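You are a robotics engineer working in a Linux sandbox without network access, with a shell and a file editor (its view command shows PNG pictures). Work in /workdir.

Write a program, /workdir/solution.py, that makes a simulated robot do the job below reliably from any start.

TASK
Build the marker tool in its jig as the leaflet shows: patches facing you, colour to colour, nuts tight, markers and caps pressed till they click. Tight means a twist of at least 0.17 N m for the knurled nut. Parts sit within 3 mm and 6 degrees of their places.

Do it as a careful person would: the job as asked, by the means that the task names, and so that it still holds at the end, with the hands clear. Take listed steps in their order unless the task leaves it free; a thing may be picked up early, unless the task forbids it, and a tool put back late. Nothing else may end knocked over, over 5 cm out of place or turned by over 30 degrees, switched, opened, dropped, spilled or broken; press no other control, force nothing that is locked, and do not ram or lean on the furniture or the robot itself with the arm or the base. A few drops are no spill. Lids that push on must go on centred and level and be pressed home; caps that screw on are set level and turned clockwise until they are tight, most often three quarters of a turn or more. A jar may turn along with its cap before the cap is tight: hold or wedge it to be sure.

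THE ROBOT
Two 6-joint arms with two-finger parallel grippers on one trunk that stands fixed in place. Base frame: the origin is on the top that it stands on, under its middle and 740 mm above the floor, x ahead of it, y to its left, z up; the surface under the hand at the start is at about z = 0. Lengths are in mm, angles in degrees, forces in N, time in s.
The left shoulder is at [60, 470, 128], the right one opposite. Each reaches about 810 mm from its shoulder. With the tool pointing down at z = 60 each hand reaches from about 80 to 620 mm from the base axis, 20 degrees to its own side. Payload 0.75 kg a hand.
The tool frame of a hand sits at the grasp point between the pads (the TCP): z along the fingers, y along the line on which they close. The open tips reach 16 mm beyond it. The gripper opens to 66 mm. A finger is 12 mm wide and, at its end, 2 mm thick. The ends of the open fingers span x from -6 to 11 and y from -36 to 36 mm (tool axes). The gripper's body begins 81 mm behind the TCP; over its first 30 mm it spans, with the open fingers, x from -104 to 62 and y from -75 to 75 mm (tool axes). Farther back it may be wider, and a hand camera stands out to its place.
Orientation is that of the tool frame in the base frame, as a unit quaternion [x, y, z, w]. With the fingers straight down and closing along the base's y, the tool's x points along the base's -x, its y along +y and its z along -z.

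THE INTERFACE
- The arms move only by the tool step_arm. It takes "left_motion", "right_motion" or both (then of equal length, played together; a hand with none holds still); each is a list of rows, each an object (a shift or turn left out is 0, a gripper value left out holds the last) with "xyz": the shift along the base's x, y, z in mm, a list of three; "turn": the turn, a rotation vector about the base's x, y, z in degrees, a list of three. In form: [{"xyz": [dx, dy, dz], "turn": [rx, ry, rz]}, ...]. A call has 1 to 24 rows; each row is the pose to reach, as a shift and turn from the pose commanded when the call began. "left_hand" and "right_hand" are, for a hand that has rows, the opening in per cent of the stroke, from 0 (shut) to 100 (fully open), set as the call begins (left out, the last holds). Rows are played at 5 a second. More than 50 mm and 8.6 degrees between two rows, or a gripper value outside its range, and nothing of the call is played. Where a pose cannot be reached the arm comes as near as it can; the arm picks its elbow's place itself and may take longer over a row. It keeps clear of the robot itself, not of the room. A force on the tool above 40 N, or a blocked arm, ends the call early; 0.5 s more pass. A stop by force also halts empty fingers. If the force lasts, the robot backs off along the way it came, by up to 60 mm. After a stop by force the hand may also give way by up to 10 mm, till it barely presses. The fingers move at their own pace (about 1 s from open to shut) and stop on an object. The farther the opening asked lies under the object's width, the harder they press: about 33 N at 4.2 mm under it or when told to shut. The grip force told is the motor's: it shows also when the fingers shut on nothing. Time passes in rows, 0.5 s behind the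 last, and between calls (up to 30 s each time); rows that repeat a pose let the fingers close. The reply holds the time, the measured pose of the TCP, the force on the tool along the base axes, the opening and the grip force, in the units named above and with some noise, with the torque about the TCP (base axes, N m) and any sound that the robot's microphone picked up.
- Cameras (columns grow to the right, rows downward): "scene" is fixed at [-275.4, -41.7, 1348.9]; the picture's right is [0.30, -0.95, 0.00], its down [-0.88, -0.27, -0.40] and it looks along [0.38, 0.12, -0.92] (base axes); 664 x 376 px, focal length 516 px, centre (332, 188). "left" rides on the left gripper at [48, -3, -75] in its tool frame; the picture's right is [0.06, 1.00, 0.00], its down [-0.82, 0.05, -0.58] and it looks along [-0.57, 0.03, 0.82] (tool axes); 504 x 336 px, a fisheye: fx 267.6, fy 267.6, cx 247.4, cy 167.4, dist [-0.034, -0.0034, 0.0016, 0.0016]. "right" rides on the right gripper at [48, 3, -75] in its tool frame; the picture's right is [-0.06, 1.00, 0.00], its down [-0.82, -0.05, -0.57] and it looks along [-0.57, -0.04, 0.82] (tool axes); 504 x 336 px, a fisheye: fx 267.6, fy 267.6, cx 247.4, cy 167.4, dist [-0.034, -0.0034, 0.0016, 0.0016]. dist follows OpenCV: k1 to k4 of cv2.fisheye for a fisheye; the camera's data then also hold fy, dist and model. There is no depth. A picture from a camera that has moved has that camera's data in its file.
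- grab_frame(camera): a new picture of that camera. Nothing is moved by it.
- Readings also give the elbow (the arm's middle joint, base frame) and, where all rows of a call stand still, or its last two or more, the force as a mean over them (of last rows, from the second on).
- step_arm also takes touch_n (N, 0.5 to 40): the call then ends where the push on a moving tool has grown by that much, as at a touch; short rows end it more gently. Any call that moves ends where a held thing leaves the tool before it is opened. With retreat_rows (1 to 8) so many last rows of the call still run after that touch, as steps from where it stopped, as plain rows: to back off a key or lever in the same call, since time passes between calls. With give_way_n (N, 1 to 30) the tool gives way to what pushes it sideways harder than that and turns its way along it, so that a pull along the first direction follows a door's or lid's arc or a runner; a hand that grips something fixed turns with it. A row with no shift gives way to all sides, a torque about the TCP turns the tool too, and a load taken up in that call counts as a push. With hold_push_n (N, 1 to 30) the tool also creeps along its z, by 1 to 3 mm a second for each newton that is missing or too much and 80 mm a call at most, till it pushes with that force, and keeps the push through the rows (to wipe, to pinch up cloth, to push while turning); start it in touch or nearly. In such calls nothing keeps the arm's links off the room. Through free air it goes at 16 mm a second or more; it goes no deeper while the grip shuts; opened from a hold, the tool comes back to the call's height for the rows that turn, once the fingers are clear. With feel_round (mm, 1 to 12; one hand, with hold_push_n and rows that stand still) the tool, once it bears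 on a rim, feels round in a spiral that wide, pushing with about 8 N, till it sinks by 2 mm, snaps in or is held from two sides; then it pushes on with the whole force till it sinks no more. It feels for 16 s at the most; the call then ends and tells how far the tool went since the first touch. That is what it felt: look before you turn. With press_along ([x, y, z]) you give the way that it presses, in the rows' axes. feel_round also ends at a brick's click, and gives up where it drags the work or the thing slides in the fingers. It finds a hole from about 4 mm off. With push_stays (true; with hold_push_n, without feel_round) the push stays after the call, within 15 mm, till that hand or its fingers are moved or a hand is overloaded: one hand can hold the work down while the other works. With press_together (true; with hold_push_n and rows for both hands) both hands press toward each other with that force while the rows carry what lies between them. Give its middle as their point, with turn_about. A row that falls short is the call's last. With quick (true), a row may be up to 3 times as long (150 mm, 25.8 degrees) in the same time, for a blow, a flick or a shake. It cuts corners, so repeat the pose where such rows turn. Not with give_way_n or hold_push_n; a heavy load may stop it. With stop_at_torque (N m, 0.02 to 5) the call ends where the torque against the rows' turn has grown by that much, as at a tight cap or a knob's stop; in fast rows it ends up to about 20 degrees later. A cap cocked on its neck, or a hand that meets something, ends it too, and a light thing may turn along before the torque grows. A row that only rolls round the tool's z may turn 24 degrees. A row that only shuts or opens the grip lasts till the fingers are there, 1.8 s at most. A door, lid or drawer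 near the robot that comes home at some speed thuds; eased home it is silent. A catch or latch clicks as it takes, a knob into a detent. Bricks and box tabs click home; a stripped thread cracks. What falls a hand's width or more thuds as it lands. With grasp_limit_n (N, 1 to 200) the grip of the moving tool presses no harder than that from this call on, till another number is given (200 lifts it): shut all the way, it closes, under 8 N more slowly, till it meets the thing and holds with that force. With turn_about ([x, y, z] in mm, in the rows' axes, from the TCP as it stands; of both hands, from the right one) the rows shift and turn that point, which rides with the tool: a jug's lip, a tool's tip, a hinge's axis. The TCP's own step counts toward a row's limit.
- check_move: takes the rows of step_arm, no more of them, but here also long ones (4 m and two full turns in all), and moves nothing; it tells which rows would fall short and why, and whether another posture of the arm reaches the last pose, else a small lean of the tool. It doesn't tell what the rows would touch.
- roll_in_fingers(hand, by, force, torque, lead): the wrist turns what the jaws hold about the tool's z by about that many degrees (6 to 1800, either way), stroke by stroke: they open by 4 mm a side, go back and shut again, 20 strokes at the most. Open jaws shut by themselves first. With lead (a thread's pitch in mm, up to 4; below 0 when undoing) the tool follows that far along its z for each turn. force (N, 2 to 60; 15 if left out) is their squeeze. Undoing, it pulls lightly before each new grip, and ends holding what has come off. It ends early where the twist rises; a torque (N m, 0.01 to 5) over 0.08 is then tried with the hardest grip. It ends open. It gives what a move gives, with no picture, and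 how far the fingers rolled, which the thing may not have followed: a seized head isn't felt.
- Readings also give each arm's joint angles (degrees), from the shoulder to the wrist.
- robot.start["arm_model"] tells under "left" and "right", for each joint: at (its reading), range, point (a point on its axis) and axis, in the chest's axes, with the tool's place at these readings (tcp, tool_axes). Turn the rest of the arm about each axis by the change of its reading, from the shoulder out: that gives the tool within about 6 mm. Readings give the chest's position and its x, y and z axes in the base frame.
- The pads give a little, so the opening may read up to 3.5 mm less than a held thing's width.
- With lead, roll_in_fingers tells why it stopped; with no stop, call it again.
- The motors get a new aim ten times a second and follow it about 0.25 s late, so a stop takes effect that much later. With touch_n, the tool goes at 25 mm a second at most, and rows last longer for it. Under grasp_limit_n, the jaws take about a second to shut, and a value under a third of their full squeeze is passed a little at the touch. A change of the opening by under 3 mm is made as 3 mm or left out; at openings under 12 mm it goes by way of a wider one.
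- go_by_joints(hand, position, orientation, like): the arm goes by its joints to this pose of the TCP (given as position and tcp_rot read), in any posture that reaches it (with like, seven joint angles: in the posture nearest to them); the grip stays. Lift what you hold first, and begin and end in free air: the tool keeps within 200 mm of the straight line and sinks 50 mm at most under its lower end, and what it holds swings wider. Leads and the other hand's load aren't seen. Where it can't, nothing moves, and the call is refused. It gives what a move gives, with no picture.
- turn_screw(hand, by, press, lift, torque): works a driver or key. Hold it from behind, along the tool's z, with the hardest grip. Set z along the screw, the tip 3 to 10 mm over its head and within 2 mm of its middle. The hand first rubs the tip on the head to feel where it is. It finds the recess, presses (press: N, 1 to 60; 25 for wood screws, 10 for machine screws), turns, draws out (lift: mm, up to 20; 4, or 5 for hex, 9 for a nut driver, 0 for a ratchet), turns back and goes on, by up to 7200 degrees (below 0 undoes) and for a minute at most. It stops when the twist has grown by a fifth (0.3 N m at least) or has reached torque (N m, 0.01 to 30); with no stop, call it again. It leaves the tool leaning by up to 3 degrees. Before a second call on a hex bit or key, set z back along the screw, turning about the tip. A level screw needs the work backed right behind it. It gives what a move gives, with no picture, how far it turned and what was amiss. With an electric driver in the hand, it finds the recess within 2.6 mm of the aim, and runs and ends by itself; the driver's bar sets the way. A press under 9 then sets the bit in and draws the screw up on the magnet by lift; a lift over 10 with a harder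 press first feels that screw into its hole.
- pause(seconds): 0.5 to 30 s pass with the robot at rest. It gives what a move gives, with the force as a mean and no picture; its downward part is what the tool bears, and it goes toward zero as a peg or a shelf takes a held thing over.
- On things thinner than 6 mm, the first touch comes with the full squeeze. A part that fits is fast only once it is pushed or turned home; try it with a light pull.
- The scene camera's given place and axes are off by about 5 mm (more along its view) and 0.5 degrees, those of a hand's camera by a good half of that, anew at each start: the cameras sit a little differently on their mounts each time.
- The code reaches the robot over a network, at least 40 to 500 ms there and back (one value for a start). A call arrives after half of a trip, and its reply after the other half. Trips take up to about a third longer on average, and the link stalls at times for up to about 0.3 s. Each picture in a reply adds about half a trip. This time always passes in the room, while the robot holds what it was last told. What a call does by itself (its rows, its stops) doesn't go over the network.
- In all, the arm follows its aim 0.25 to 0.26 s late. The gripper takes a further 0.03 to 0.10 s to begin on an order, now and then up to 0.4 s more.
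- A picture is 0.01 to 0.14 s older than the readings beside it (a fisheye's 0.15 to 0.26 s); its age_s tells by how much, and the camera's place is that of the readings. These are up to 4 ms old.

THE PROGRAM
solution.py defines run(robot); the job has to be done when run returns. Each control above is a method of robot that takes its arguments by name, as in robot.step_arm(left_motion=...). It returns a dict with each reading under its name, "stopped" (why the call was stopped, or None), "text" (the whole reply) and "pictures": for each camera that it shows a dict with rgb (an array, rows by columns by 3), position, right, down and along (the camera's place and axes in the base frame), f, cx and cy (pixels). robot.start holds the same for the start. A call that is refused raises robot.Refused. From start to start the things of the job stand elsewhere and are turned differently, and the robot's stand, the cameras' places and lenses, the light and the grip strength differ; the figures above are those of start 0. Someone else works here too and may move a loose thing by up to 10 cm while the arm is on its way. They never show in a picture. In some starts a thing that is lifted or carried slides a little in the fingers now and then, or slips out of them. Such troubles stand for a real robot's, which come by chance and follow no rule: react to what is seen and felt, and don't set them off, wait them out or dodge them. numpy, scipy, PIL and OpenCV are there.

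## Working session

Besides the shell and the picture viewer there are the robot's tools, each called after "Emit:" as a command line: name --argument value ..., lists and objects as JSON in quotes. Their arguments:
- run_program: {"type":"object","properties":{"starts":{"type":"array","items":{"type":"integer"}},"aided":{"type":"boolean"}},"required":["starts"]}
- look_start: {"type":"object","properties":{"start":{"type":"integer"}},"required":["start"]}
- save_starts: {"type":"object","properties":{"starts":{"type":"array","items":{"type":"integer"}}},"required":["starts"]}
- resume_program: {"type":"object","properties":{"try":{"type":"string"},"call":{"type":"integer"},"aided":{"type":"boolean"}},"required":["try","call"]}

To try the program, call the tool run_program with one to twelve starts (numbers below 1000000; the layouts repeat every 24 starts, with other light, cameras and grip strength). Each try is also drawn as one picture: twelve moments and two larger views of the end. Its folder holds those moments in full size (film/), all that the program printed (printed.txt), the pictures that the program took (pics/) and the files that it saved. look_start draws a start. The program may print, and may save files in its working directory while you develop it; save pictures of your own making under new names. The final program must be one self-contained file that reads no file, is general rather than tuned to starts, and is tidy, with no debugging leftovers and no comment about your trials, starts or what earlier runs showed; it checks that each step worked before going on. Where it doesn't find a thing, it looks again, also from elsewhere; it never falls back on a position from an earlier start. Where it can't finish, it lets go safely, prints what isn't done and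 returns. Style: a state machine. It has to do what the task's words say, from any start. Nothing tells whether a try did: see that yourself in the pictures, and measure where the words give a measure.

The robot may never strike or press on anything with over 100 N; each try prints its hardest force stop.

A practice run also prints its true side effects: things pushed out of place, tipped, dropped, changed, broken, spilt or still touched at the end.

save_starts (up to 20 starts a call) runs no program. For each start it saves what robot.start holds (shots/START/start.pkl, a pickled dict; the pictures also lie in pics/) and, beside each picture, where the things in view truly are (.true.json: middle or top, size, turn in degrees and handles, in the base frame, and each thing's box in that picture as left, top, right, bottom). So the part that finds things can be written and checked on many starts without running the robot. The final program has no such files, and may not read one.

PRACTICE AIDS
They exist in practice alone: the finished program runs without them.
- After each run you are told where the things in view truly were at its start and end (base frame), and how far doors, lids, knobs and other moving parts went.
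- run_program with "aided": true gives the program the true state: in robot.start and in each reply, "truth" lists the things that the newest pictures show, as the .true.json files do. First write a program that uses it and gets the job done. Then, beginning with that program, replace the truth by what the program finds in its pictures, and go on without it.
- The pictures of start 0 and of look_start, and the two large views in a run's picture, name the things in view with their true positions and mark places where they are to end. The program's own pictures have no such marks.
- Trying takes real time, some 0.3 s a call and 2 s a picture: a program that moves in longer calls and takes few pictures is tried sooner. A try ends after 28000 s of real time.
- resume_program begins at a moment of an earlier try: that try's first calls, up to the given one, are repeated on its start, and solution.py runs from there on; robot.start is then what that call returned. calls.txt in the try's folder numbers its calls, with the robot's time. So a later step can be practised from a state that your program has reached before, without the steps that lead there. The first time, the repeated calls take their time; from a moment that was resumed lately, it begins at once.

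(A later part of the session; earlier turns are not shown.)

```bash
cd /workdir/src; sed -n 291,520p h_find.py; cat i_grasp.py
```

```text
    fits = [fit(0, (0.4, 0.4, 0.5, 1, 0.6, 1), (4, 3, 2, 1.5, 1, 1))]
    fits += [fit(slid, (1.5, 0.4, 1.5, 1, turn, 1), (8, 5, 3, 2, 1.5, 1, 1)) for slid in (0, 4, 9) for turn in (0.6, 4)]
    T, share = max(fits, key=merit)
    return inverse(view.tool) @ T, share


def held_spring(view, hold):
    """Shifts a helix sideways onto the wire, which is warmer in colour than what lies behind it.

    A shift toward the camera shows poorly, and counts half.
    """
    rgb, wire = cv2.GaussianBlur(view.rgb.astype(np.float32), (0, 0), 0.9), spring_wire()
    red, blue = np.exp(-view.arm.cast)
    warmth = rgb @ np.float32((red, 0.15, -blue)) / (cv2.GaussianBlur(rgb[..., 1], (0, 0), 8) + 10)
    moved = lambda x: hold @ pose((x[0], x[1], 0))

    def misfit(x):
        uv, seen = in_sight(view, place(view.tool @ moved(x), wire @ about(2, 20 * x[2])))
        aside = 1.8 * unit(np.gradient(uv, axis=0)[:, ::-1] * (1, -1))
        ridge = np.array([2, -1, -1]) @ sample(warmth, [uv, uv + aside, uv - aside])
        return 0.025 * norm(x[:2]) ** 2 - 30 * (np.clip(ridge, -0.12, 0.12) * seen).mean()

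    starts = sorted(np.array(list(itertools.product(np.arange(-1.5, 2, 0.5), (0,), range(18)))), key=misfit)
    simplex = np.vstack([np.zeros(3), 0.4 * np.eye(3)])
    best = min((minimize(misfit, x, method="Nelder-Mead", options={"initial_simplex": x + simplex, "maxfev": 100})
                for x in starts[:4]), key=lambda fit: fit.fun)
    return moved(best.x * (0.5, 1, 1)), -best.fun


def anchor_pose(thing, T, views, others):
    """The pose of a thing that takes a part, from views along one line that have it near T."""
    axes, spread = about(2, azimuth(thing.middle - views[-1].eye)), (0.7, 0.7, 0.5)
    fits = [fit_edges(thing.shape, shifted(T, axes @ shift), views, (*spread, 0.1, 0.1, 0.2), others, axes=axes)
            for shift in [np.zeros(3)] + [1.5 * heading(a) for a in range(0, 360, 60)]]
    found, share = max(fits, key=lambda fit: fit[1] - 0.015 * norm((fit[0][:3, 3] - T[:3, 3]) @ axes / spread) ** 2)
    print("  anchor", (found[:3, 3] - T[:3, 3]) @ axes, round(share, 2))  # DEV
    return found if share > 0.2 else T


def tip_pose(marker, views, others):
    """A fitted marker's pose, shifted to where its tip is. The tip has play, and shows higher the farther off it is."""
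    T, axes = marker.T, about(2, azimuth(marker.middle - views[-1].eye))
    shift = lambda found: (place(found, 105.6 * EZ) - place(T, 105.6 * EZ)) @ axes
    fits = [fit_edges(marker.shape, shifted(T, axes @ start), views, (0.01, 2.5, 3.5, 1.5, 0.1, 0.2), others,
                      axes=axes, about=95 * EZ) for start in itertools.product((0,), (0, -2.2, 2.2), (-1, 2.5))]
    found, share = max(fits, key=lambda fit: fit[1] - 0.015 * norm((shift(fit[0]) - 1.2 * EZ) / (0.3, 1.8, 2.5)) ** 2)
    _, aside, up = shift(found)
    print("  anchor", shift(found), round(share, 2))  # DEV
    return shifted(T, axes @ (np.clip(0.83 * (up - 1.85), -3, 3), aside, 0)) if share > 0.2 else T


def seated_pose(thing, views, others):
    """The pose of a part that is in its place or stands proud of it, and the share of its edges found."""
    spread = (0.5, 0.5, 3, 0.4, 0.4, 0.4) if thing.kind in ROUND else (2, 2, 3, 2, 2, 2)
    fits = [fit_edges(thing.shape, shifted(thing.T, up * EZ), views, spread, others, (6, 4, 3, 2, 1.5, 1, 1))
            for up in (0, 5, 10, 16)]
    return max(fits, key=lambda fit: fit[1] + 0.05 * (fit is fits[0]))


def glints_in(mouth, view):
    """Whether a spring's wire shows in the mouth of a bore."""
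    uv, seen = in_sight(view, place(mouth, np.vstack([ring(0, r)[:, :3] for r in np.linspace(1, 8, 6)])))
    return seen.mean() > 0.6 and np.percentile(sample(evidence(view, None), uv[seen]), 95) > 1.2


def best_reading(views, kinds, colour, others, point):
    """The part, standing or lying, that best explains the views round a point, and how sure that is."""
    if "nut" in kinds:
        return fallen_nut(views, others, point)
    blob, tried = Blob(views, colour, others, point + 12 * EZ, 70), []
    for kind in kinds:
        shape = SHAPES[kind]
        lying = [lying_pose(shape, point, yaw) for yaw in range(0, 180 if len(shape.rounds) == 1 else 360, 15)]
        for T, moves in ((pose(point), SLIDES), (max(lying, key=lambda T: blob.score(shape, T)), [*SLIDES, *SPIN])):
            T, score = blob.climb(shape, T, np.array(moves), (4, 2, 1))
            tried.append([Thing(kind, shape, T, colour), blob.contrast(shape, T), score])
    most = max(score for _, _, score in tried)
    for reading in tried:
        if colour and reading[1] > 0.4 and reading[2] > 0.6 * most:
            reading[0].T, reading[1] = refit(reading[0], views, others)
        elif colour:
            reading[1] = 0.0
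    return max(tried, key=lambda reading: max(reading[1], 0) * reading[2])[:2]


def find_blobs(chart, kinds, colour, others, count):
    """Things of some kinds where a colour, or wire, stands out; each with its contrast, the best first."""
    floor = support(others, chart.xy)
    total, weights = 0.0, 0.0
    for view, uv, weight in chart.laid(floor + 10, others):
        weight = weight * sample(unexplained(view, colour, others), uv, cv2.INTER_NEAREST)
        spread = lambda image: cv2.GaussianBlur(image, (0, 0), (3 if colour else 5) / chart.step)
        total = total + spread(sample(np.minimum(evidence(view, colour), 1), uv) * weight)
        weights = weights + spread(weight)
    score = total / (weights + 0.5) * (np.min([t.distance(chart.points(floor + 10)) for t in others], axis=0) > 4)
    found = []
    for cell in chart.peaks(score, count, 20):
        point = np.r_[chart.xy[cell], floor[cell]]
        if score[cell] > 0.2 and all(thing.distance(point + 10 * EZ) > 6 for thing, _ in found):
            thing, contrast = best_reading(nearest_views(chart.views, point + 10 * EZ, 6, others), kinds, colour, others, point)
            if all(norm(thing.middle - other.middle) > 14 for other, _ in found):
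                found.append((thing, contrast))
    return sorted(found, key=lambda reading: -reading[1])


def nut_likeness(T, views, others):
    """Near 1 where the views show a grey disc with a dark hole in it."""
    values = []
    for view in views:
        facing = unit(view.eye - T[:3, 3]) @ T[:3, 2]
        z, r = (16, 7.5) if facing > 0 else (0, 5.5)
        uv, seen = in_sight(view, place(T, np.vstack([ring(z, 1.2)[:, :3], ring(z, r)[::4, :3]])), others)
        if seen.all() and abs(facing) > 0.3:
            light, tint = sample(view.rgb, uv).mean(1), np.median(sample(chroma(view), uv[12:]), axis=0)
            hole = np.clip(3 * (1 - np.percentile(light[:12], 25) / np.percentile(light[12:], 20)), 0, 1)
            values.append(hole * (is_lying(T) or norm(tint) < 0.15))
    return sum(values) / (len(values) + 0.3)


def fallen_nut(views, others, point):
    """The nut, on its edge or on either end, that best explains the views round a point, and how sure that is."""
    shape = SHAPES["nut"]
    poses = [lying_pose(shape, point, yaw) for yaw in range(0, 360, 20)] + [pose(point), pose(point + 16 * EZ, about(0, 180))]
    T, _ = max((fit_edges(shape, T, views, (5, 5, 0.5, 1, 1, 8), others, (8, 6, 4, 3, 2, 1)) for T in poses), key=lambda fit: fit[1])
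    nut = Thing("nut", shape, T)
    nut.T, sure = refit(nut, views, others)
    return nut, sure


def find_nuts(chart, others):
    """Nuts standing on the bench or on a base, each with how likely it is, the best first."""
    shape, found = SHAPES["nut"], []
    for base in (0.0, 10.0):
        for T in chart.likely_poses(shape, base, (16,), (0,), 12):
            if abs(support(others, T[:2, 3]) - base) < 3 and min(t.distance(place(T, (0, 0, 12))) for t in others) > 4:
                views = nearest_views(chart.views, T[:3, 3], 6, others)
                T, share = fit_edges(shape, T, views, (3, 3, 1.5, 0.1, 0.1, 0.1), others, (3, 2, 1.5, 1))
                found.append((Thing("nut", shape, T), nut_likeness(T, views, others) * min(share / 0.4, 1)))
    return sorted(found, key=lambda reading: -reading[1])


def patches_lead(T, views, others):
    """Above 0 where the housing's patches show on the face that has them at the pose T, or its back shows plain."""
    lead = 0.0
    for sign, turned in ((1, T), (-1, T @ flat_pose(0, 0, 0, 180))):
        points = place(turned, [(x, -17.5, 64) for x in BORES])
        for view in views:
            uv, seen = in_sight(view, points, [*others, Thing("housing", SHAPES["housing"], T)], -0.3)
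            shown = [2 * sample(evidence(view, colour), at[None])[0] - 1 for colour, at in zip(COLOURS, uv)]
            lead += sign * max(unit(points[1] - view.eye) @ turned[:3, 1] - 0.2, 0) * (seen @ shown)
    return lead


def find_leaflet(bench, points, views, others):
    """The leaflet leans back behind the jig; its print gives most of the scene's points."""
    points = place(inverse(bench), points)
    x, y, z = points[(points[:, 0] > 200) & (points[:, 2] > 5) & (np.abs(points[:, 1]) < 240)].T
    A, usual = np.c_[np.ones(len(x)), y, z], np.array([248, 0, 0.58])
    plane, firm = usual, np.diag([0.01, 400, 25])
    for scale in (20, 10, 5, 3, 2, 2):
        weighted = A.T / (1 + ((x - A @ plane) / scale) ** 2) ** 2
        plane = np.linalg.solve(weighted @ A + firm, weighted @ x + firm @ usual)
    R = about(2, -math.degrees(math.atan(plane[1]))) @ about(1, math.degrees(math.atan(plane[2])))
    sheet, T = Shape([(0, 1, -210, 210, 0, 297)]), bench @ pose((plane[0], 0, 0), R)
    views = sorted(views, key=lambda view: -len(edge_samples(view, sheet, T)[0]))[:6]
    T, _ = max((fit_edges(sheet, T @ pose((0, side, 0)), views, (1, 8, 4, 0.3, 0.3, 0.3), others, (5, 3, 1.5), T[:3, :3])
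                for side in range(-40, 41, 10)), key=lambda fit: fit[1])
    return Thing("leaflet", Shape([(0, 160, -216, 216, 0, 305), (-12, 0, -216, 216, -14, 8)]), T)


def open_end_lead(thing, views, others):
    """Above 0 where the hole of a cap or plunger shows, dark in a lighter rim, at the end at which its pose has it."""
    lead = 0.0
    for view in views:
        T, _ = refit(thing, [view], others)
        eye = place(inverse(T), view.eye)
        on_top = eye[2] > thing.shape.middle[2]
        end = on_top * thing.shape.rounds[:, 3].max() * EZ
        facing, up = unit(eye - end)[2] * (1 if on_top else -1), unit(eye * (1, 1, 0))
        face = place(T, end + np.arange(-1, 1.1)[:, None, None] * up + np.arange(-7, 7.1, 0.2)[:, None] * np.cross(EZ, up))
        uv, seen = in_sight(view, face.reshape(-1, 3), others)
        if facing > 0.2 and seen.all():
            light = np.log(sample(cv2.GaussianBlur(view.rgb, (0, 0), 0.6), uv).max(1) + 3.0).reshape(face.shape[:2])
            rim = np.maximum(light[:, :13], light[:, -13:]).min()
            hollow = min(rim - np.percentile(light[:, 15:-15], 15) - 0.36, 0.5)
            lead += facing * (hollow if on_top != (thing.kind == "cap") else -hollow)
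    return lead


def shows_neck(nut, views, others):
    """Whether the rim of a standing nut's neck shows on its upper end. Only steep views tell."""
    T, _ = refit(Thing("nut", nut.shape, pose(nut.middle - nut.shape.middle)), views, others)
    points, along, clear = place(T, ring(16, 7)[:, :3]), ring(16, 7)[:, 3:] @ T[:3, :3].T, []
    for view in views:
        uv, seen = in_sight(view, points, others)
        normals = unit((view.project(points + 0.1 * along) - uv)[:, ::-1] * (1, -1))
        if seen.sum() > 4 and unit(view.eye - nut.middle)[2] > 0.62:
            clear.append(nearest_edges(view, uv[seen], normals[seen], 2.0)[1].mean())
    return np.mean(clear) > 0.6 if clear else is_upended(nut.T)


def is_reversed(thing, views, others):
    """Whether close views show a cap or a standing nut the other way round than its pose has it."""
    if thing.kind == "nut" and not is_lying(thing.T):
        return shows_neck(thing, views, others) != is_upended(thing.T)
    return thing.kind == "cap" and open_end_lead(thing, views, others) < -0.1


def end_for_end(thing):
    return thing.T @ twisted(pose(), np.r_[0, 0, 0, 180, 0, 0], thing.shape.middle)


def colour_shown(thing, T, views, others):
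    """The share of a round part's coloured body that shows its colour, were it at the pose T."""
    z0, z1, r = max(thing.shape.rounds[:, 2:], key=lambda step: step[1] - step[0])
    points, total, count = np.linspace(z0 + 4, z1 - 4, 12)[:, None] * EZ, 0.0, 0.2
    for view in nearest_views(views, place(T, points[-1]), 6, others):
        toward = unit(place(inverse(T), view.eye) - points[-1]) * (1, 1, 0)
        uv, seen = in_sight(view, place(T, points + 0.8 * r * unit(toward)), others, 3.0)
        total += toward @ toward * sample(evidence(view, thing.colour), uv[seen]).sum()
        count += toward @ toward * seen.sum()
    return total / count


# ----------------------------------------------------------- planning grasps

PAD_MIDDLE, FINGER_END = 2.7, 16.0
HOVER = 42.0
LEFT_SHOULDER = Linkage("left").shoulder
# For each kind: its width in the fingers, the height of the grasp and that of the fingertips
# when the tool is upright, and how far it is lifted to come free.
GRIPS = {"housing": (34, 68, 59, 30), "plate": (34, 5.5, 1.8, 35), "spring": (20.4, 22, 17.5, 40),
         "plunger": (18, 43, 37, 40), "nut": (23.2, 11, 6, 40), "marker": (11.4, 58, 50, 48), "cap": (15.2, 31, 24, 45)}
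LEANS = {"housing": (0, 15, -15, 30, -30), "plate": (0, 8, -8), "nut": (0,),
         "marker": (0, 15, 25, 35, 45, 55, 65, 75), "cap": (0, 12, 22, 32, 45, 55, 65)}
USUAL_LEANS = (0, 12, -12, 22, -22, 32, -32, 45, -45, 55, -55, 65, -65)


class Grasp:
    """A thing's pose in the hand, its width there, the point between the pads, and a cost."""

    def __init__(self, R, point, pad, width, cost):
        self.hold, self.point, self.width, self.cost = inverse(pose(point - R @ pad, R)), point, width, cost


def grasps_of(thing, tilt, cramped):
    """The ways to hold a thing. One that is only ferried, to rest at a tilt, may be held awkwardly."""
    width, height, tips, _ = GRIPS[thing.kind]
    lying, upended, awkward = is_lying(thing.T), is_upended(thing.T), tilt is not None and thing.kind in ROUND
    length = 2 * thing.shape.middle[2]

    def pad(slant, edge):
        deep, slant = height - tips, math.radians(abs(slant))
        if lying or upended:
            over_bench = thing.shape.rounds[0, 4] if lying else length / 2
            deep = min(deep, (over_bench - 1.4 - 5.5 * math.sin(slant)) / max(math.cos(slant), 0.1))
        return np.array([PAD_MIDDLE + edge, 0, FINGER_END - deep])

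    places = [(length / 2 if upended else height, 0, 0)]
    if awkward and thing.kind != "nut":
        places += [(z, 0, 5 + abs(z / length - 0.5) * 15) for z in length * np.array([0.08, 0.3, 0.92])] if lying else [
            (height, edge, 8) for edge in (-3.5, 3.5)]
    most = 180 if upended else 140
    leans = range(-most, most + 1, 5 if cramped else 10) if awkward else LEANS.get(thing.kind, USUAL_LEANS)
    best_lean = (angle_between(thing.axis, EZ) + tilt) / 2 if awkward else 0
    for (z, edge, extra), lean, look in itertools.product(places, leans, (0,) if thing.kind in ROUND else (0, 180)):
        if not lying or abs(lean) > 33:
            cost = extra + ((abs(lean) - best_lean) / 22) ** 2 + 3 * (not -20 < lean < 60 and tilt is None)
            yield Grasp(tool_turn(look, lean), z * EZ, pad(90 * (1 + upended) - abs(lean), edge), width, cost)
    if tilt is not None and thing.kind == "plate":
        for x, deep, look in itertools.product((0, 20, -20, 40, -40), (3.7, 2, 0.5), (0, 180)):
            between = np.array([PAD_MIDDLE, 0, FINGER_END - deep])
            yield Grasp(tool_turn(look), np.array([x, 0, height]), between, width, 9 - 2 * deep + abs(x) / 10)
    if tilt and lying and thing.kind in ("spring", "plunger", "cap"):
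        for edge, slant, side in itertools.product((0, -3.5, 3.5), (0, 12, -12, 22, -22, 32, -32, 42, -42), (1, -1)):
            R = about(2, slant) @ np.c_[-side * EY, -side * EZ, EX]
            cost = 2 + 6 * (edge != 0) + (slant / 22) ** 2
            yield Grasp(R, thing.shape.middle, pad(slant, edge), np.ptp(thing.shape.rims[:, 2]), cost)


def spins_of(thing, T):
    """The poses that are as good as T, by the thing's symmetry."""
    if thing.kind not in ROUND:
        return [T @ flat_pose(0, 0, 0, a) for a in ((0, 180) if thing.kind == "plate" else (0,))]
    if is_lying(T):
        level = unit(np.cross(EZ, T[:3, 2]))
        return [pose(T[:3, 3], np.c_[np.cross(y, T[:3, 2]), y, T[:3, 2]]) for y in (level, -level)]
    return [T @ flat_pose(0, 0, 0, a) for a in range(0, 360, 15)]


def sources_of(thing):
    """The equal poses at which a thing may be taken."""
    sources = spins_of(thing, thing.T)
    if thing.kind == "spring" and is_lying(thing.T):
        sources += spins_of(thing, end_for_end(thing))
    return sources


def reachable(arm, T, slack=0.0):
    """The joint readings for a pose in the usual posture, or None. Plans leave some degrees of slack for later."""
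    return next((q for q in arm.solutions(T, 6 - slack / 2) if q[4] > 14 - slack and q[2] > 30 - slack), None)


def strain(q):
    return (abs(q[5]) / 150) ** 4 + (q[3] / 45) ** 2 + (max(55 - q[2], 0) / 15) ** 2 + (max(40 - q[4], 0) / 20) ** 2


def crowding(room, arm, q, width, thing):
    """A cost for how close the hand comes to other things; infinite where it would touch."""
    balls = body_balls(arm, q, width)
    fingers, floor = balls[:, 3] == 0, support(room.standing(), balls[:, :2])
    if (balls[:, 2] - floor).min() < -1:
        return math.inf
    balls[:, 2] = np.maximum(balls[:, 2], floor + 3)
    gaps = room.gaps(balls, [thing])
    finger_gap = gaps[fingers].min()
    body_gap = min(gaps[~fingers].min(), (balls[~fingers, 2] - balls[~fingers, 3]).min(), guard_gap(arm, q, width))
    if finger_gap < (-0.9 if room.cramped else 0.8) or body_gap < (0.3 if room.cramped else 3):
        return math.inf
    return 6 / (finger_gap + 1) + 25 / (body_gap + 2)


def backed(T, distance):
    return T @ pose((0, 0, -distance))


def best_approach(room, arm, thing, poses, grasp, rise, bound=math.inf):
    """Of a thing's equal poses, the one best worked at with a grasp: (cost, pose, opening), or None."""
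    best, options = None, []
    for T in poses:
        tool = T @ inverse(grasp.hold)
        qs = [reachable(arm, at) for at in (tool, backed(tool, HOVER), shifted(tool, rise * EZ))]
        if all(q is not None and np.abs(q - qs[0]).max() < 60 for q in qs):
            failures = sum(norm(twist_between(tool, other)) < 15 for other in room.shunned)
            options.append((max(strain(q) for q in qs) + 6 * failures, T, qs))
    for cost, T, qs in sorted(options, key=lambda option: option[0]):
        eye, point = arm.camera(qs[1])[:3, 3], place(T, [grasp.point])
        screens = [t for t in room.standing(thing) if t.kind in ROUND and t.distance(point)[0] > 8]
        if cost < bound and not any(t.hides(eye, point, 4)[0] for t in screens):
            for spare in (20, 12, 7):
                width, total = min(grasp.width + spare, 66), cost + 14 / spare
                for q, share in zip(qs, (1, 0.2, 0.2)):
                    if total < bound:
                        total += share * crowding(room, arm, q, width, thing)
                if total < bound:
                    best, bound = (total, T, width), total
    return best


class Plan:
    """How an arm takes a thing (at one of its equal poses) and where it puts it."""

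    def __init__(self, cost, arm, grasp, source, opening, target, release):
        self.cost, self.arm, self.grasp = cost, arm, grasp
        self.source, self.opening, self.target, self.release = source, opening, target, release


def takes_of(room, arm, thing, tilt=None):
    """The good ways to take a thing, the best first: (cost, grasp, pose, opening)."""
    takes, bound = [], math.inf
    for grasp in sorted(grasps_of(thing, tilt, room.cramped), key=lambda grasp: grasp.cost):
        take = grasp.cost < bound and best_approach(room, arm, thing, sources_of(thing), grasp, GRIPS[thing.kind][3])
        if take:
            takes.append((grasp.cost + take[0], grasp, *take[1:]))
            bound = bound if tilt is None else min(bound, takes[-1][0] + 5)
    return sorted(takes, key=lambda take: take[0])


def plan_move(room, arm, thing, takes, target, rise):
    """The best plan to bring a thing to a target from a height above it, or None."""
    best, bound = None, math.inf
    for cost, grasp, source, opening in takes:
        put = cost + 1 < bound and best_approach(room, arm, thing, spins_of(thing, target), grasp, rise, bound - cost)
        if put:
            bound = cost + put[0]
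            best = Plan(bound, arm, grasp, source, opening, *put[1:])
    return best


def plan_fit(room, arm, thing, goal, rise):
    return plan_move(room, arm, thing, takes_of(room, arm, thing), goal, rise)


def free_spots(room, thing, arm):
    """Free places on the bench where an arm may set a thing down for the left one, the best first."""
    points = Chart([], (120, 440, -80, 460), 20).points(10).reshape(-1, 3)
    gaps = np.min([t.distance(points) for t in room.standing(thing)], axis=0) - thing.shape.radius
    reach = lambda shoulder: np.linalg.norm((points - shoulder)[:, :2], axis=1)
    cost = 900 / np.clip(gaps, 1e-3, 70) + sum(np.maximum(np.abs(reach(shoulder) - 360) - 110, 0) ** 2 / 400
                                               for shoulder in (arm.shoulder, LEFT_SHOULDER))
    spots = []
    for i in np.argsort(cost):
        if cost[i] < 110 and all(norm(points[i, :2] - spot[:2]) > 35 for spot in spots):
            spots.append(points[i] * (1, 1, 0))
    return spots[:8]


def is_to_be_stood_up(thing):
    """Nuts and springs are fitted with the hand upright."""
    return thing.kind in ("nut", "spring") and thing.axis[2] < 0.7


def resting_tilts(thing):
    """How a ferried thing may be set down. An upended nut is stood up a quarter of a turn at a time."""
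    if is_to_be_stood_up(thing):
        return (0, 90) if is_lying(thing.T) else (90, 180)
    return (90,) if thing.axis[2] < 0.7 or thing.kind in ("cap", "marker") else (0,)


def resting_poses(thing, spot, tilt):
    if tilt == 180:
        return [pose(spot + 2 * thing.shape.middle, about(0, 180))]
    if tilt:
        return [lying_pose(thing.shape, spot, yaw) for yaw in range(0, 360, 45)]
    return [flat_pose(*spot, yaw) for yaw in ((0,) if thing.kind in ROUND else range(0, 360, 45))]


def plan_turn(room, arm, thing, spot, tilt):
    """A plan to set a thing down on a spot at a tilt, or None."""
    takes = takes_of(room, arm, thing, tilt)
    return next(filter(None, (plan_move(room, arm, thing, takes, T, 50) for T in resting_poses(thing, spot, tilt))), None)


def plan_aside(room, arm, left, thing, goal, rise, tilt):
    """A plan to set a thing down on the bench, from where the left arm can bring it on; or None."""
    takes, was, plans = takes_of(room, arm, thing, tilt), thing.T, []
    for spot in free_spots(room, thing, arm) if takes else ():
        options = []
        for thing.T in resting_poses(thing, spot, tilt):
            onward = plan_turn(room, left, thing, spot, tilt - 90) if is_to_be_stood_up(thing) else plan_fit(
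                room, left, thing, goal, rise)
            if onward is not None:
                options.append((onward.cost, thing.T))
        thing.T = was
        for cost, T in sorted(options, key=lambda option: option[0]):
            plan = plan_move(room, arm, thing, takes, T, 50)
            if plan is not None:
                plans.append((cost + plan.cost / 2 + len(plans) / 2, plan))
                break
        if len(plans) > 2 or plans and plans[-1][0] < 17:
            break
    return min(plans, key=lambda option: option[0])[1] if plans else None


def viewpoint(room, arm, point, look, far, skip, slant):
    """Joint readings from which the camera sees a point well, about along a heading; or None."""
    options = []
    for swing, lean, more in itertools.product((0, 25, -25, 55, -55), (5, -12, 22, 40), (0, 45, 100)):
        options.append((abs(swing) / 30 + abs(lean - slant) / 25 + more / 35, look + swing, lean, far + more))
    for _, toward, lean, distance in sorted(options):
        R = tool_turn(toward, lean)
        eye = point - distance * R @ arm.mount[:3, :3] @ unit([0, -0.26, 1])
        at = eye - R @ arm.true_mount()[:3, 3]
        q = reachable(arm, pose(at, R))
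        if q is not None and norm(at - arm.shoulder) > 140 and room.clearance(arm, q, 66) > 10:
            if not any(t.hides(eye, point[None], 4)[0] for t in room.standing(*skip)):
                return q
    return None
```

```bash
cd /workdir/src; cat k_cell.py l_hands.py
```

```text
# ------------------------------------------------------------------ the cell

PARK = {"left": (300, 470, 260), "right": (300, -470, 260)}
# Place of the tool, heading of the camera, lean and its heading.
SURVEY = {
    "left": [((190, 270, 200), -15, -20, -5), ((180, 140, 210), 0, -25, -20), ((190, 260, 210), 25, 20, -155),
             ((350, 110, 180), 70, 25, -110), ((420, 470, 210), 155, -25, 170), ((340, 420, 210), 25, -25, 30),
             ((260, 440, 220), 15, -20, 0), ((410, 460, 190), 25, 30, -145), ((220, 430, 180), -45, 0, 0),
             ((170, 80, 210), 125, 30, -35), ((390, 280, 210), 165, 20, -20), ((410, 490, 250), -170, 30, 20)],
    "right": [((390, -110, 230), -65, 20, 100), ((390, -40, 200), -35, 25, 130), ((160, 30, 200), 5, 20, 160),
              ((170, -110, 220), 95, -20, 90), ((310, -100, 190), 95, -20, 85), ((320, -180, 190), 100, 5, -55),
              ((350, -170, 200), 160, 20, -35), ((410, -100, 230), -180, 30, -25)],
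}


class Cell:
    """The two arms in their room, and what they have found there."""

    def __init__(self, robot):
        self.robot, self.room = robot, Room()
        self.left, self.right = self.arms = [Arm(self, side) for side in ("left", "right")]
        self.views, self.combings, self.clicks = [], 0, 0
        self.jig, self.loaded = None, False

    def call(self, name, **arguments):
        reply = getattr(self.robot, name)(**arguments)
        if reply.get("heard"): print("  HEARD", reply["heard"])  # DEV
        self.clicks += any(word in str(reply.get("heard")) for word in ("snap", "click"))
        if "left_position" in reply:
            for arm in self.arms:
                arm.take(reply)
                if arm.load is not None:
                    arm.load.T = arm.T @ arm.hold
        return reply

    def picture(self, arm):
        return View(arm, self.call("grab_frame", camera=arm.side)["pictures"][arm.side])

    def travel(self, arm, q, rest=2, width=None):
        """Goes to joint readings through free air, after the other arm has made room."""
        for other in self.arms:
            if other is not arm and q is not None:
                self.park(other)
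        self.go(arm, q, rest, width)

    def park(self, arm):
        if norm(arm.T[:3, 3] - PARK[arm.side]) > 40:
            self.go(arm, reachable(arm, pose(PARK[arm.side], tool_turn(0))), 0)

    def go(self, arm, q, rest, width=None):
        """The fingers narrow before the way, and widen after it."""
        if width is not None and width < arm.width - 2:
            arm.grip(width, 4)
        way = None if q is None else self.room.way(arm, q, arm.width)
        if way is None:
            raise Trouble(f"the {arm.side} arm has no free way")
        arm.follow(way, rest=rest)
        if width is not None and width > arm.width + 2:
            arm.grip(width, 4)

    def look_from(self, arm, q):
        self.travel(arm, q, width=66 if arm.load is None else None)
        return self.picture(arm)

    def arm_for(self, point):
        return self.left if point[1] > -30 else self.right

    def look_at(self, point, looks, far=150.0, skip=(), slant=5):
        """Views of a point along about the given headings."""
        arm, views = self.arm_for(point), []
        for look in looks:
            q = viewpoint(self.room, arm, point, look, far, skip, slant)
            if q is not None and self.room.way(arm, q, 66, False) is not None:
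                views.append(self.look_from(arm, q))
        return views

    def look_over(self):
        """Views of the whole bench, with both hands."""
        views = []
        for arm in self.arms:
            for point, *turns in SURVEY[arm.side]:
                for lift in (0, 50):
                    q = reachable(arm, pose(point + lift * EZ, tool_turn(*turns)))
                    if q is not None and self.room.clearance(arm, q, 66) > 5 and self.room.way(arm, q, 66, False) is not None:
                        views.append(self.look_from(arm, q))
                        break
        return views

    def comb(self):
        """Closer views of the whole bench, from other sides each time."""
        self.combings += 1
        views = []
        for row, y in enumerate(range(540, -240, -130)):
            for column, x in enumerate((150, 310, 470)[::1 - 2 * (row % 2)]):
                point = np.array([x, y, 0.0])
                swing = wrap(100 * (row + column) + 70 * self.combings, 240)
                views += self.look_at(point, [azimuth(point - self.arm_for(point).shoulder) + swing], 240, self.room.things)
        return views

    def add(self, kind, T, colour=None, shape=None):
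        self.room.things.append(Thing(kind, shape or SHAPES[kind], T, colour))
        return self.room.things[-1]

    def survey(self):
        """Looks over the bench with both hands, calibrates the arms and finds the large things."""
        room = self.room
        guess = self.add("leaflet", pose((455, 200, 0), about(1, 30)), shape=Shape([(0, 10, -260, 260, 0, 330)]))
        try:
            self.views = self.look_over()
        finally:
            room.things.remove(guess)
        points = calibrate(self.arms, self.views)
        for arm in self.arms:
            balance_colours(arm, self.views)
        jig, share = find_big("jig", Chart(self.views, (80, 420, 0, 400)), [], yaws=range(78, 103, 3))
        if share < 0.4:
            raise Trouble("the jig was not found")
        for arm in self.arms:
            arm.fix[14] -= jig[2, 3]
        for view in self.views:
            view.set_pose(shifted(view.T, -jig[2, 3] * EZ))
        self.jig = self.add("jig", flat_pose(*jig[:2, 3], 0, yaw_of(jig) - 180))
        bench = self.jig.T @ flat_pose(0, 0, 0, 90)
        room.wall = place(bench, (0, 436, 0))[1]
        self.add("other kit", bench, shape=Shape([(-60, 215, -900, -405, 0, 80), (250, 420, -900, -535, 0, 260)]))
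        room.things.append(find_leaflet(bench, points - jig[2, 3] * EZ, self.views, room.standing()))
        chart = Chart(self.views, step=2.5)
        for kind, yaws in (("marker rack", range(-150, -30, 4)), ("plate rack", range(-150, -30, 4))):
            T, share = find_big(kind, chart, room.standing(), yaws=yaws)
            if share > 0.35:
                self.add(kind, T)

    def drift(self, views):
        """The small motion from the surveyed jig to the one in some views: what the arm's calibration leaves there."""
        jig, shape = self.jig, SHAPES["loaded jig" if self.loaded else "jig"]
        others = [t for t in self.room.standing(jig) if not (self.loaded and t.kind == "housing")]
        fits = [fit_edges(shape, jig.T @ pose(along * EX), views, (1.5, 1.5, 1, 0.1, 0.1, 0.2), others)
                for along in (0, -2.5, 2.5, -5, 5)]
        T, share = max(fits, key=lambda fit: fit[1] - 0.004 * norm(fit[0][:3, 3] - jig.T[:3, 3]) ** 2)
        print("  drift", T[:3, 3] - jig.T[:3, 3], round(share, 2))  # DEV
        return T @ inverse(jig.T) if share > 0.4 else pose()

    @property
    def holes(self):
        return [t.T @ pose((x, 0, 8.5)) for t in self.room.things if t.kind == "marker rack" for x in (-52, 0, 52)]

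    def fill_rack(self, markers):
        """Takes markers that did not show to stand in the rack's other holes, till a closer look tells."""
        free = [T for T in self.holes if all(m.T is None or norm(m.T - T) > 5 for m in markers)]
        for marker, T in zip([m for m in markers if m.T is None], free):
            marker.T = T

    def detect(self, lost, views, bounds=BENCH, blanks=()):
        """Looks for lost parts in the views, the plainest kinds first. Blanks are places known to be empty."""
        room, fine, coarse = self.room, Chart(views, bounds, 2.0), Chart(views, bounds, 3.0)
        of = lambda *kinds: [part for part in lost if part.kind in kinds and part.T is None]
        for part in lost:
            part.T = None
        for part in of("housing"):
            T, share = find_big("housing", fine, room.standing(), yaws=range(0, 180, 4))
            if share > 0.4:
                part.T = T if patches_lead(T, views, room.standing()) > 0 else T @ flat_pose(0, 0, 0, 180)
        for part in of("plate"):
            T, share = find_plate(fine, room.standing())
            part.T = T if share > 0.4 else None
        for part in of("marker"):
            shown = [colour_shown(part, T, views, room.standing()) for T in self.holes]
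            part.T = self.holes[np.argmax(shown)] if max(shown, default=0) > 0.3 else None
        if of("nut"):
            for part, (found, likeness) in zip(of("nut"), find_nuts(fine, room.standing())):
                part.T = found.T if likeness > 0.5 else None
        for colour, *sought in [(colour, "plunger", "cap", "marker") for colour in COLOURS] + [(None, "spring"), (None, "nut")]:
            wanted = [part for part in of(*sought) if part.colour == colour]
            kinds = sorted({part.kind for part in wanted})
            readings = find_blobs(coarse, kinds, colour, room.standing(), 5 if colour else 10) if wanted else []
            for found, contrast in readings:
                part = next((part for part in wanted if part.kind == found.kind and part.T is None), None)
                if part is not None and contrast > 0.4 and all(norm(found.middle - p) > 15 for p in blanks):
                    part.T = found.T


# ------------------------------------------------------------------ handling

STROKE, SLACK = 160.0, 8.0
# Twists in N m as they are read; the wrist's own friction takes about 0.06 of them.
SEATED, TIGHT, AMPLE = 0.16, 0.24, 0.28


class Lost(Trouble):
    """A part is not where it was thought to be."""


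class Caught(Trouble):
    """A part has met the rim of its place."""


class Hand:
    """One arm taking one part and bringing it somewhere, by a plan."""

    def __init__(self, cell, part, plan):
        self.cell, self.room, self.part, self.plan, self.arm = cell, cell.room, part, plan, plan.arm
        self.goal, self.taken, self.lifted, self.origin = plan.target, None, None, None
        self.setbacks = 0
        self.friction = 0.0  # the upward force that is read while the hand sinks freely
        self.least_sure, self.seen = 0.25, []

    @property
    def holding(self):
        return self.arm.opening == 0 and -5 < self.arm.width - self.plan.grasp.width < 2.5

    @property
    def part_pose(self):
        return self.arm.T @ self.arm.hold

    @property
    def height(self):
        return self.part_pose[2, 3] - self.goal[2, 3]

    @property
    def turned(self):
        """How far the part has turned in the fingers since it was lifted."""
        return angle_between(self.lifted[:3, 2], self.arm.hold[:3, 2])

    @property
    def tip(self):
        """The point of the part that enters first, in the tool's frame."""
        return place(self.arm.hold, 65 * EZ * (self.part.kind == "housing"))

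    def tool_at(self, above):
        """The tool's pose with the part at a height above its goal."""
        return shifted(self.goal, above * EZ) @ inverse(self.arm.hold)

    def pick(self):
        arm, part, plan = self.arm, self.part, self.plan
        spin = inverse(part.T) @ plan.source
        tool = lambda: part.T @ spin @ inverse(plan.grasp.hold)
        self.cell.travel(arm, reachable(arm, backed(tool(), HOVER)), width=plan.opening)
        views = []
        for distance in (20, 0):
            views.append(self.cell.picture(arm))
            T, sure = refit(part, views, self.room.standing(part))
            print("  pick", part, twist_between(part.T, T), round(sure, 2))  # DEV
            if sure < 0.4:
                raise Lost(f"the {part} is not where it was")
            part.T = T
            if is_reversed(part, views, self.room.standing(part)):
                part.T = end_for_end(part)
                raise Trouble(f"the {part} lies the other way round")
            arm.move(backed(tool(), distance), 14, rest=2)
        arm.settle(tool(), side=0.9, height=0.9, tries=4)
        arm.grip(0, 5, grasp_limit_n=200)
        hold = inverse(arm.T) @ part.T @ spin
        print("  grip", arm.width, twist_between(plan.grasp.hold, hold))  # DEV
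        if not self.holding:
            raise Lost(f"the {part} is not between the fingers")
        self.taken = self.lifted = shifted(hold, -place(hold, self.plan.grasp.point)[1] * EY)
        arm.load, arm.hold, self.origin = part, self.taken, arm.T

    def lift(self):
        self.arm.move(shifted(self.arm.T, GRIPS[self.part.kind][3] * EZ), 12, rest=2)
        self.look()
        self.lifted = self.arm.hold

    def resume(self):
        """Takes a part that was gripped in its place as fitted, however it is turned about its axis."""
        R = self.part_pose[:3, :3]
        self.goal = pose(self.goal[:3, 3], turn_onto(R[:, 2], self.goal[:3, 2]) @ R)

    def look(self):
        """Takes a picture, and from it how the part sits in the fingers."""
        view = self.cell.picture(self.arm)
        if not self.holding:
            raise Lost(f"the {self.part} has left the fingers")
        hold, sure = held_spring(view, self.taken) if self.part.kind == "spring" else self.steady_hold(view)
        print("  hold", twist_between(self.taken, hold), round(sure, 2), self.arm.width, len(self.seen))  # DEV
        if sure > self.least_sure:
            self.arm.hold = hold
            if self.part.kind == "spring":  # it shows far better against some grounds than others
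                self.least_sure = max(self.least_sure, 0.8 * sure)
        return view

    def steady_hold(self, view):
        """The part's pose in the hand by the views since it last slid, and how sure that is."""
        part, hold, point = self.part, self.arm.hold, self.plan.grasp.point
        fresh, share = held_part(view, part, hold, point)
        _, unmoved = fit_edges(part.shape, view.tool @ hold, [view], [0.01] * 6, reaches=(1,))
        if not self.seen or share > unmoved + 0.3 and norm(place(fresh @ inverse(hold), self.tip) - self.tip) > 1.5:
            self.seen = []
            if share > self.least_sure and norm(twist_between(self.taken, fresh)) > 3.5:
                self.taken = fresh
        self.seen = self.seen[:1] + self.seen[1:][-1:] + [view]
        return held_part(steady_view(self.seen), part, self.taken, point)

    def carry(self, goal, rise):
        self.goal = goal
        self.cell.travel(self.arm, reachable(self.arm, self.tool_at(rise), SLACK))

    def align(self, stations, anchor, offset):
        """Brings the part near to where it enters, measuring it against the anchor at some shifts from its goal.

        The offset is counted along the line of sight and across it. Too little of the jig shows behind a marker.
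        """
        arm, planned, views = self.arm, self.plan.target, []
        self.friction = 2.0
        for station in stations:
            arm.move(shifted(self.tool_at(0), station), 14, rest=2)
            self.friction = min(max(self.friction, arm.force[2]), 6.0)
            arm.settle(shifted(self.tool_at(0), station), self.tip, 1.5 if station is stations[-1] else 2.5, 2.0, 3)
            views.append(self.look())
            if anchor.kind == "marker":
                T = tip_pose(anchor, views, self.room.standing(anchor))
            else:
                T = anchor_pose(anchor, self.cell.drift(views) @ anchor.T, views, self.room.standing(anchor))
            aside = about(2, azimuth(planned[:3, 3] - views[-1].eye))[:, :2] @ offset
            self.goal = shifted(planned, place(T @ inverse(anchor.T), planned[:3, 3]) - planned[:3, 3] + aside)
            print("  anchor goal", self.goal[:3, 3] - planned[:3, 3], self.friction)  # DEV

    def enter(self, entry, depth):
        """Swings the part through its entry by the shoulder alone, which keeps it best to its line."""
        arm = self.arm
        q = arm.solve(self.tool_at(entry), arm.q)
        if q is None:
            raise Trouble(f"the place of the {self.part} is out of reach")
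        poised = arm.tool(q + arm.swing(self.tip, 3))
        arm.settle(poised, self.tip, 0.45, 1.2, 9, 1.5 if self.part.kind in ROUND else 0.35)
        print("  aligned", -arm.miss(poised, self.tip), twist_between(poised, arm.T)[3:])  # DEV
        if self.height > entry + 7:  # far off its line, so soon it is tried from another side
            self.room.shunned.append(self.plan.target @ inverse(self.plan.grasp.hold))
            self.setbacks += 2
            raise Caught(f"the {self.part} is held up above its place")
        arm.follow([arm.q + arm.swing(self.tip, entry - depth - self.height)], 3, free=False)
        print("  enter", entry - depth, twist_between(self.goal, self.part_pose), self.arm.force)  # DEV

    def sink(self, above, speed=4.0):
        """Lowers the part toward a height above its goal. Returns the height that it gets to."""
        self.arm.move(self.tool_at(above), speed, free=False)
        print("  sink", above, twist_between(self.goal, self.part_pose), self.arm.force)  # DEV
        if not self.holding:
            raise Lost(f"the {self.part} has left the fingers")
        return self.height

    def insert(self, entry, end):
        """Takes the part from just above its entry down to a height above its goal, if nothing is in its way."""
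        self.enter(entry, 7)
        caught = self.height > entry - 4 or self.sink(entry - 12, 3) > entry - 9
        if caught or self.arm.force[2] > self.friction + 4.5 or self.sink(end) > end + 4:
            raise Caught(f"the {self.part} does not go in")

    def spin(self, above, first, last):
        """Turns the part clockwise about its own axis, from one angle to another, at a height above its goal."""
        turns = np.linspace(first, last, math.ceil(abs(last - first) / 7) + 1)
        path = [reachable(self.arm, twisted(self.tool_at(above), -a * np.eye(6)[5], self.goal[:3, 3]), SLACK) for a in turns]
        self.arm.follow([q for q in path if q is not None], free=False)

    def start_thread(self, inward):
        """Sets a nut on its stud and gives it a first turn. A nudge or two then tell whether the stud holds it."""
        arm, deeper = self.arm, min(1.5 * self.setbacks, 3)
        self.enter(8, 4 + deeper)
        forth, back = min(arm.q[5] + STROKE, 150), arm.q[5] - STROKE
        self.spin(4.5 - deeper, 0, forth)
        before, gone = arm.T, 0.0
        for reach in (4.5, 8.0):
            arm.move(shifted(before, reach * inward + 0.5 * EZ), 3, rest=2, free=False)
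            print("  nudge", round(-arm.miss(before) @ inward, 2), self.part_pose[:3, 3] - self.goal[:3, 3], arm.force)  # DEV
            was, gone = gone, -arm.miss(before) @ inward
            if gone - was < 1.55:
                arm.move(shifted(before, max(was - 1.5, 0) * inward), 3, free=False)
                return
        self.spin(7.5, forth, back)  # so that a thread that has taken after all does not lift the housing
        raise Caught("the nut does not go onto its stud")

    def press(self):
        """Presses the part straight down, harder and harder, till it clicks. Returns whether it did."""
        arm, before = self.arm, self.cell.clicks
        self.sink(-1, 3)
        touch = arm.aim_q
        for force in (10, 16, 22, 27, 32):
            if self.cell.clicks > before or arm.force[2] > 32:
                break
            aims = arm.subdivide([touch + arm.bend(-force * EZ, self.part_pose[:3, 3])], 3)
            stopped = arm.play(aims + aims[-1:] * 2)["stopped"]
            print("  press", force, twist_between(self.goal, self.part_pose), arm.force, stopped)  # DEV
            if stopped:
                raise Trouble(f"pressing the {self.part} was stopped: {stopped}")
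        arm.play(arm.subdivide([touch], 6))
        return self.cell.clicks > before

    def roll(self, q6, step, **options):
        """Turns the last joint alone, by a step a row."""
        first = self.arm.aim_q
        angles = np.linspace(first[5], q6, math.ceil(abs(q6 - first[5]) / step) + 2)[1:]
        reply = self.arm.play([np.r_[first[:5], angle] for angle in (*angles, q6)], **options)
        if options: print("  roll", round(self.arm.q[5]), self.arm.force, self.arm.torque, (reply["stopped"] or "")[:70])  # DEV
        return reply

    def let_go_nut(self):
        """Opens the fingers round a nut on its stud. Returns how far above its seat it is seen."""
        arm, nut = self.arm, self.part
        arm.grip(34, 3)
        T, share = fit_edges(nut.shape, nut.T, [self.cell.picture(arm)], (0.7, 0.7, 2, 1, 1, 1), reaches=(6, 4, 3, 2, 1.5, 1))
        print("  nut", twist_between(self.goal, T), round(share, 2), arm.T[:3, 3] - T[:3, 3])  # DEV
        nut.T = shifted(self.goal, np.clip(T[2, 3] - self.goal[2, 3], 0, 6) * EZ)
        return nut.T[2, 3] - self.goal[2, 3]

    def regrip_nut(self, q6, along, force):
        """Turns the wrist back round the nut, and takes it some way along the pads from the wrist's axis."""
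        arm, middle = self.arm, self.part.T[:3, 3] + self.plan.grasp.hold[2, 3] * EZ
        arm.settle(pose(middle, arm.T[:3, :3]), side=3, height=3, tries=3)
        self.roll(q6, 22)
        arm.settle(pose(middle, arm.T[:3, :3]) @ pose(-along * EX), side=1, height=1.2, tries=3)
        arm.grip(0, 3, grasp_limit_n=force)
        if not self.holding:
            raise Lost("the nut is not on its stud")

    def screw(self):
        """Spins a nut down its stud, near its seat in short slow strokes, and tightens it."""
        self.arm.load, borne = None, 0.0
        for _ in range(20):
            if borne < SEATED:
                stroke, pace, along = (STROKE, 20, 0) if self.let_go_nut() > 2.8 else (84, 8, 0.8)
                self.regrip_nut(stroke, along, 15)
            if borne > SEATED or self.roll(-stroke, pace, stop_at_torque=0.15)["stopped"]:
                borne = self.tighten()
            if borne > TIGHT:
                return
        raise Trouble("the nut does not get tight")

    def tighten(self):
        """Turns the nut slowly with a firm grip, past a rib of its knurl at most. Returns the twist that it bore."""
        arm, twists, borne = self.arm, [0.0, 0.0], 0.0
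        self.let_go_nut()
        self.regrip_nut(60, PAD_MIDDLE, 200)
        for _ in range(17):
            if self.roll(arm.aim_q[5] - 3, 3)["stopped"] or arm.width < self.plan.grasp.width - 2.9:
                break
            twists.append(arm.torque[2])
            borne = max(borne, np.mean(twists[-3:]))
            if borne > AMPLE or borne > TIGHT and twists[-1] < SEATED:
                break
        print("  tighten", np.array(twists[2:]), round(borne, 2), arm.width)  # DEV
        self.roll(arm.q[5], 3)
        return borne

    def set_down(self, goal, opening):
        self.carry(goal, 50)
        self.arm.move(self.tool_at(12), 14, rest=2)
        self.look()
        self.arm.settle(self.tool_at(5), side=2, height=1.5, tries=2)
        self.sink(-0.3, 3)
        self.release(opening)

    def put_back(self):
        """Sets the part down with the hand turned as it took it, and no lower."""
        T, rims = self.origin @ self.arm.hold, self.part.shape.rims
        sunk = place(self.plan.source, rims)[:, 2].min() - place(T, rims)[:, 2].min()
        self.set_down(shifted(T, max(sunk, 0) * EZ), self.plan.opening)

    def release(self, opening=None):
        arm = self.arm
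        arm.grip(None, 2)
        arm.load = None
        arm.grip(opening or self.plan.release, 4, grasp_limit_n=200)
        arm.move(backed(arm.T, HOVER), 12, rest=2)

    def withdraw(self, rise):
        """Takes the hand out of a tight place, with the part if it still holds it. Returns whether it does."""
        arm = self.arm
        arm.grip(None, 2)
        if not self.holding:
            arm.load = None
        if arm.load is None and arm.opening == 0 and arm.width > 2:
            arm.grip(arm.width + 10, 4, grasp_limit_n=200)
        T = backed(arm.T, HOVER) if arm.load is None else shifted(arm.T, np.clip(rise - self.height, 0, 70) * EZ)
        if self.room.clearance(arm, arm.q, arm.width) < 15 and arm.line(T) is not None:
            arm.move(T, 10, rest=2)
        return arm.load is not None
```

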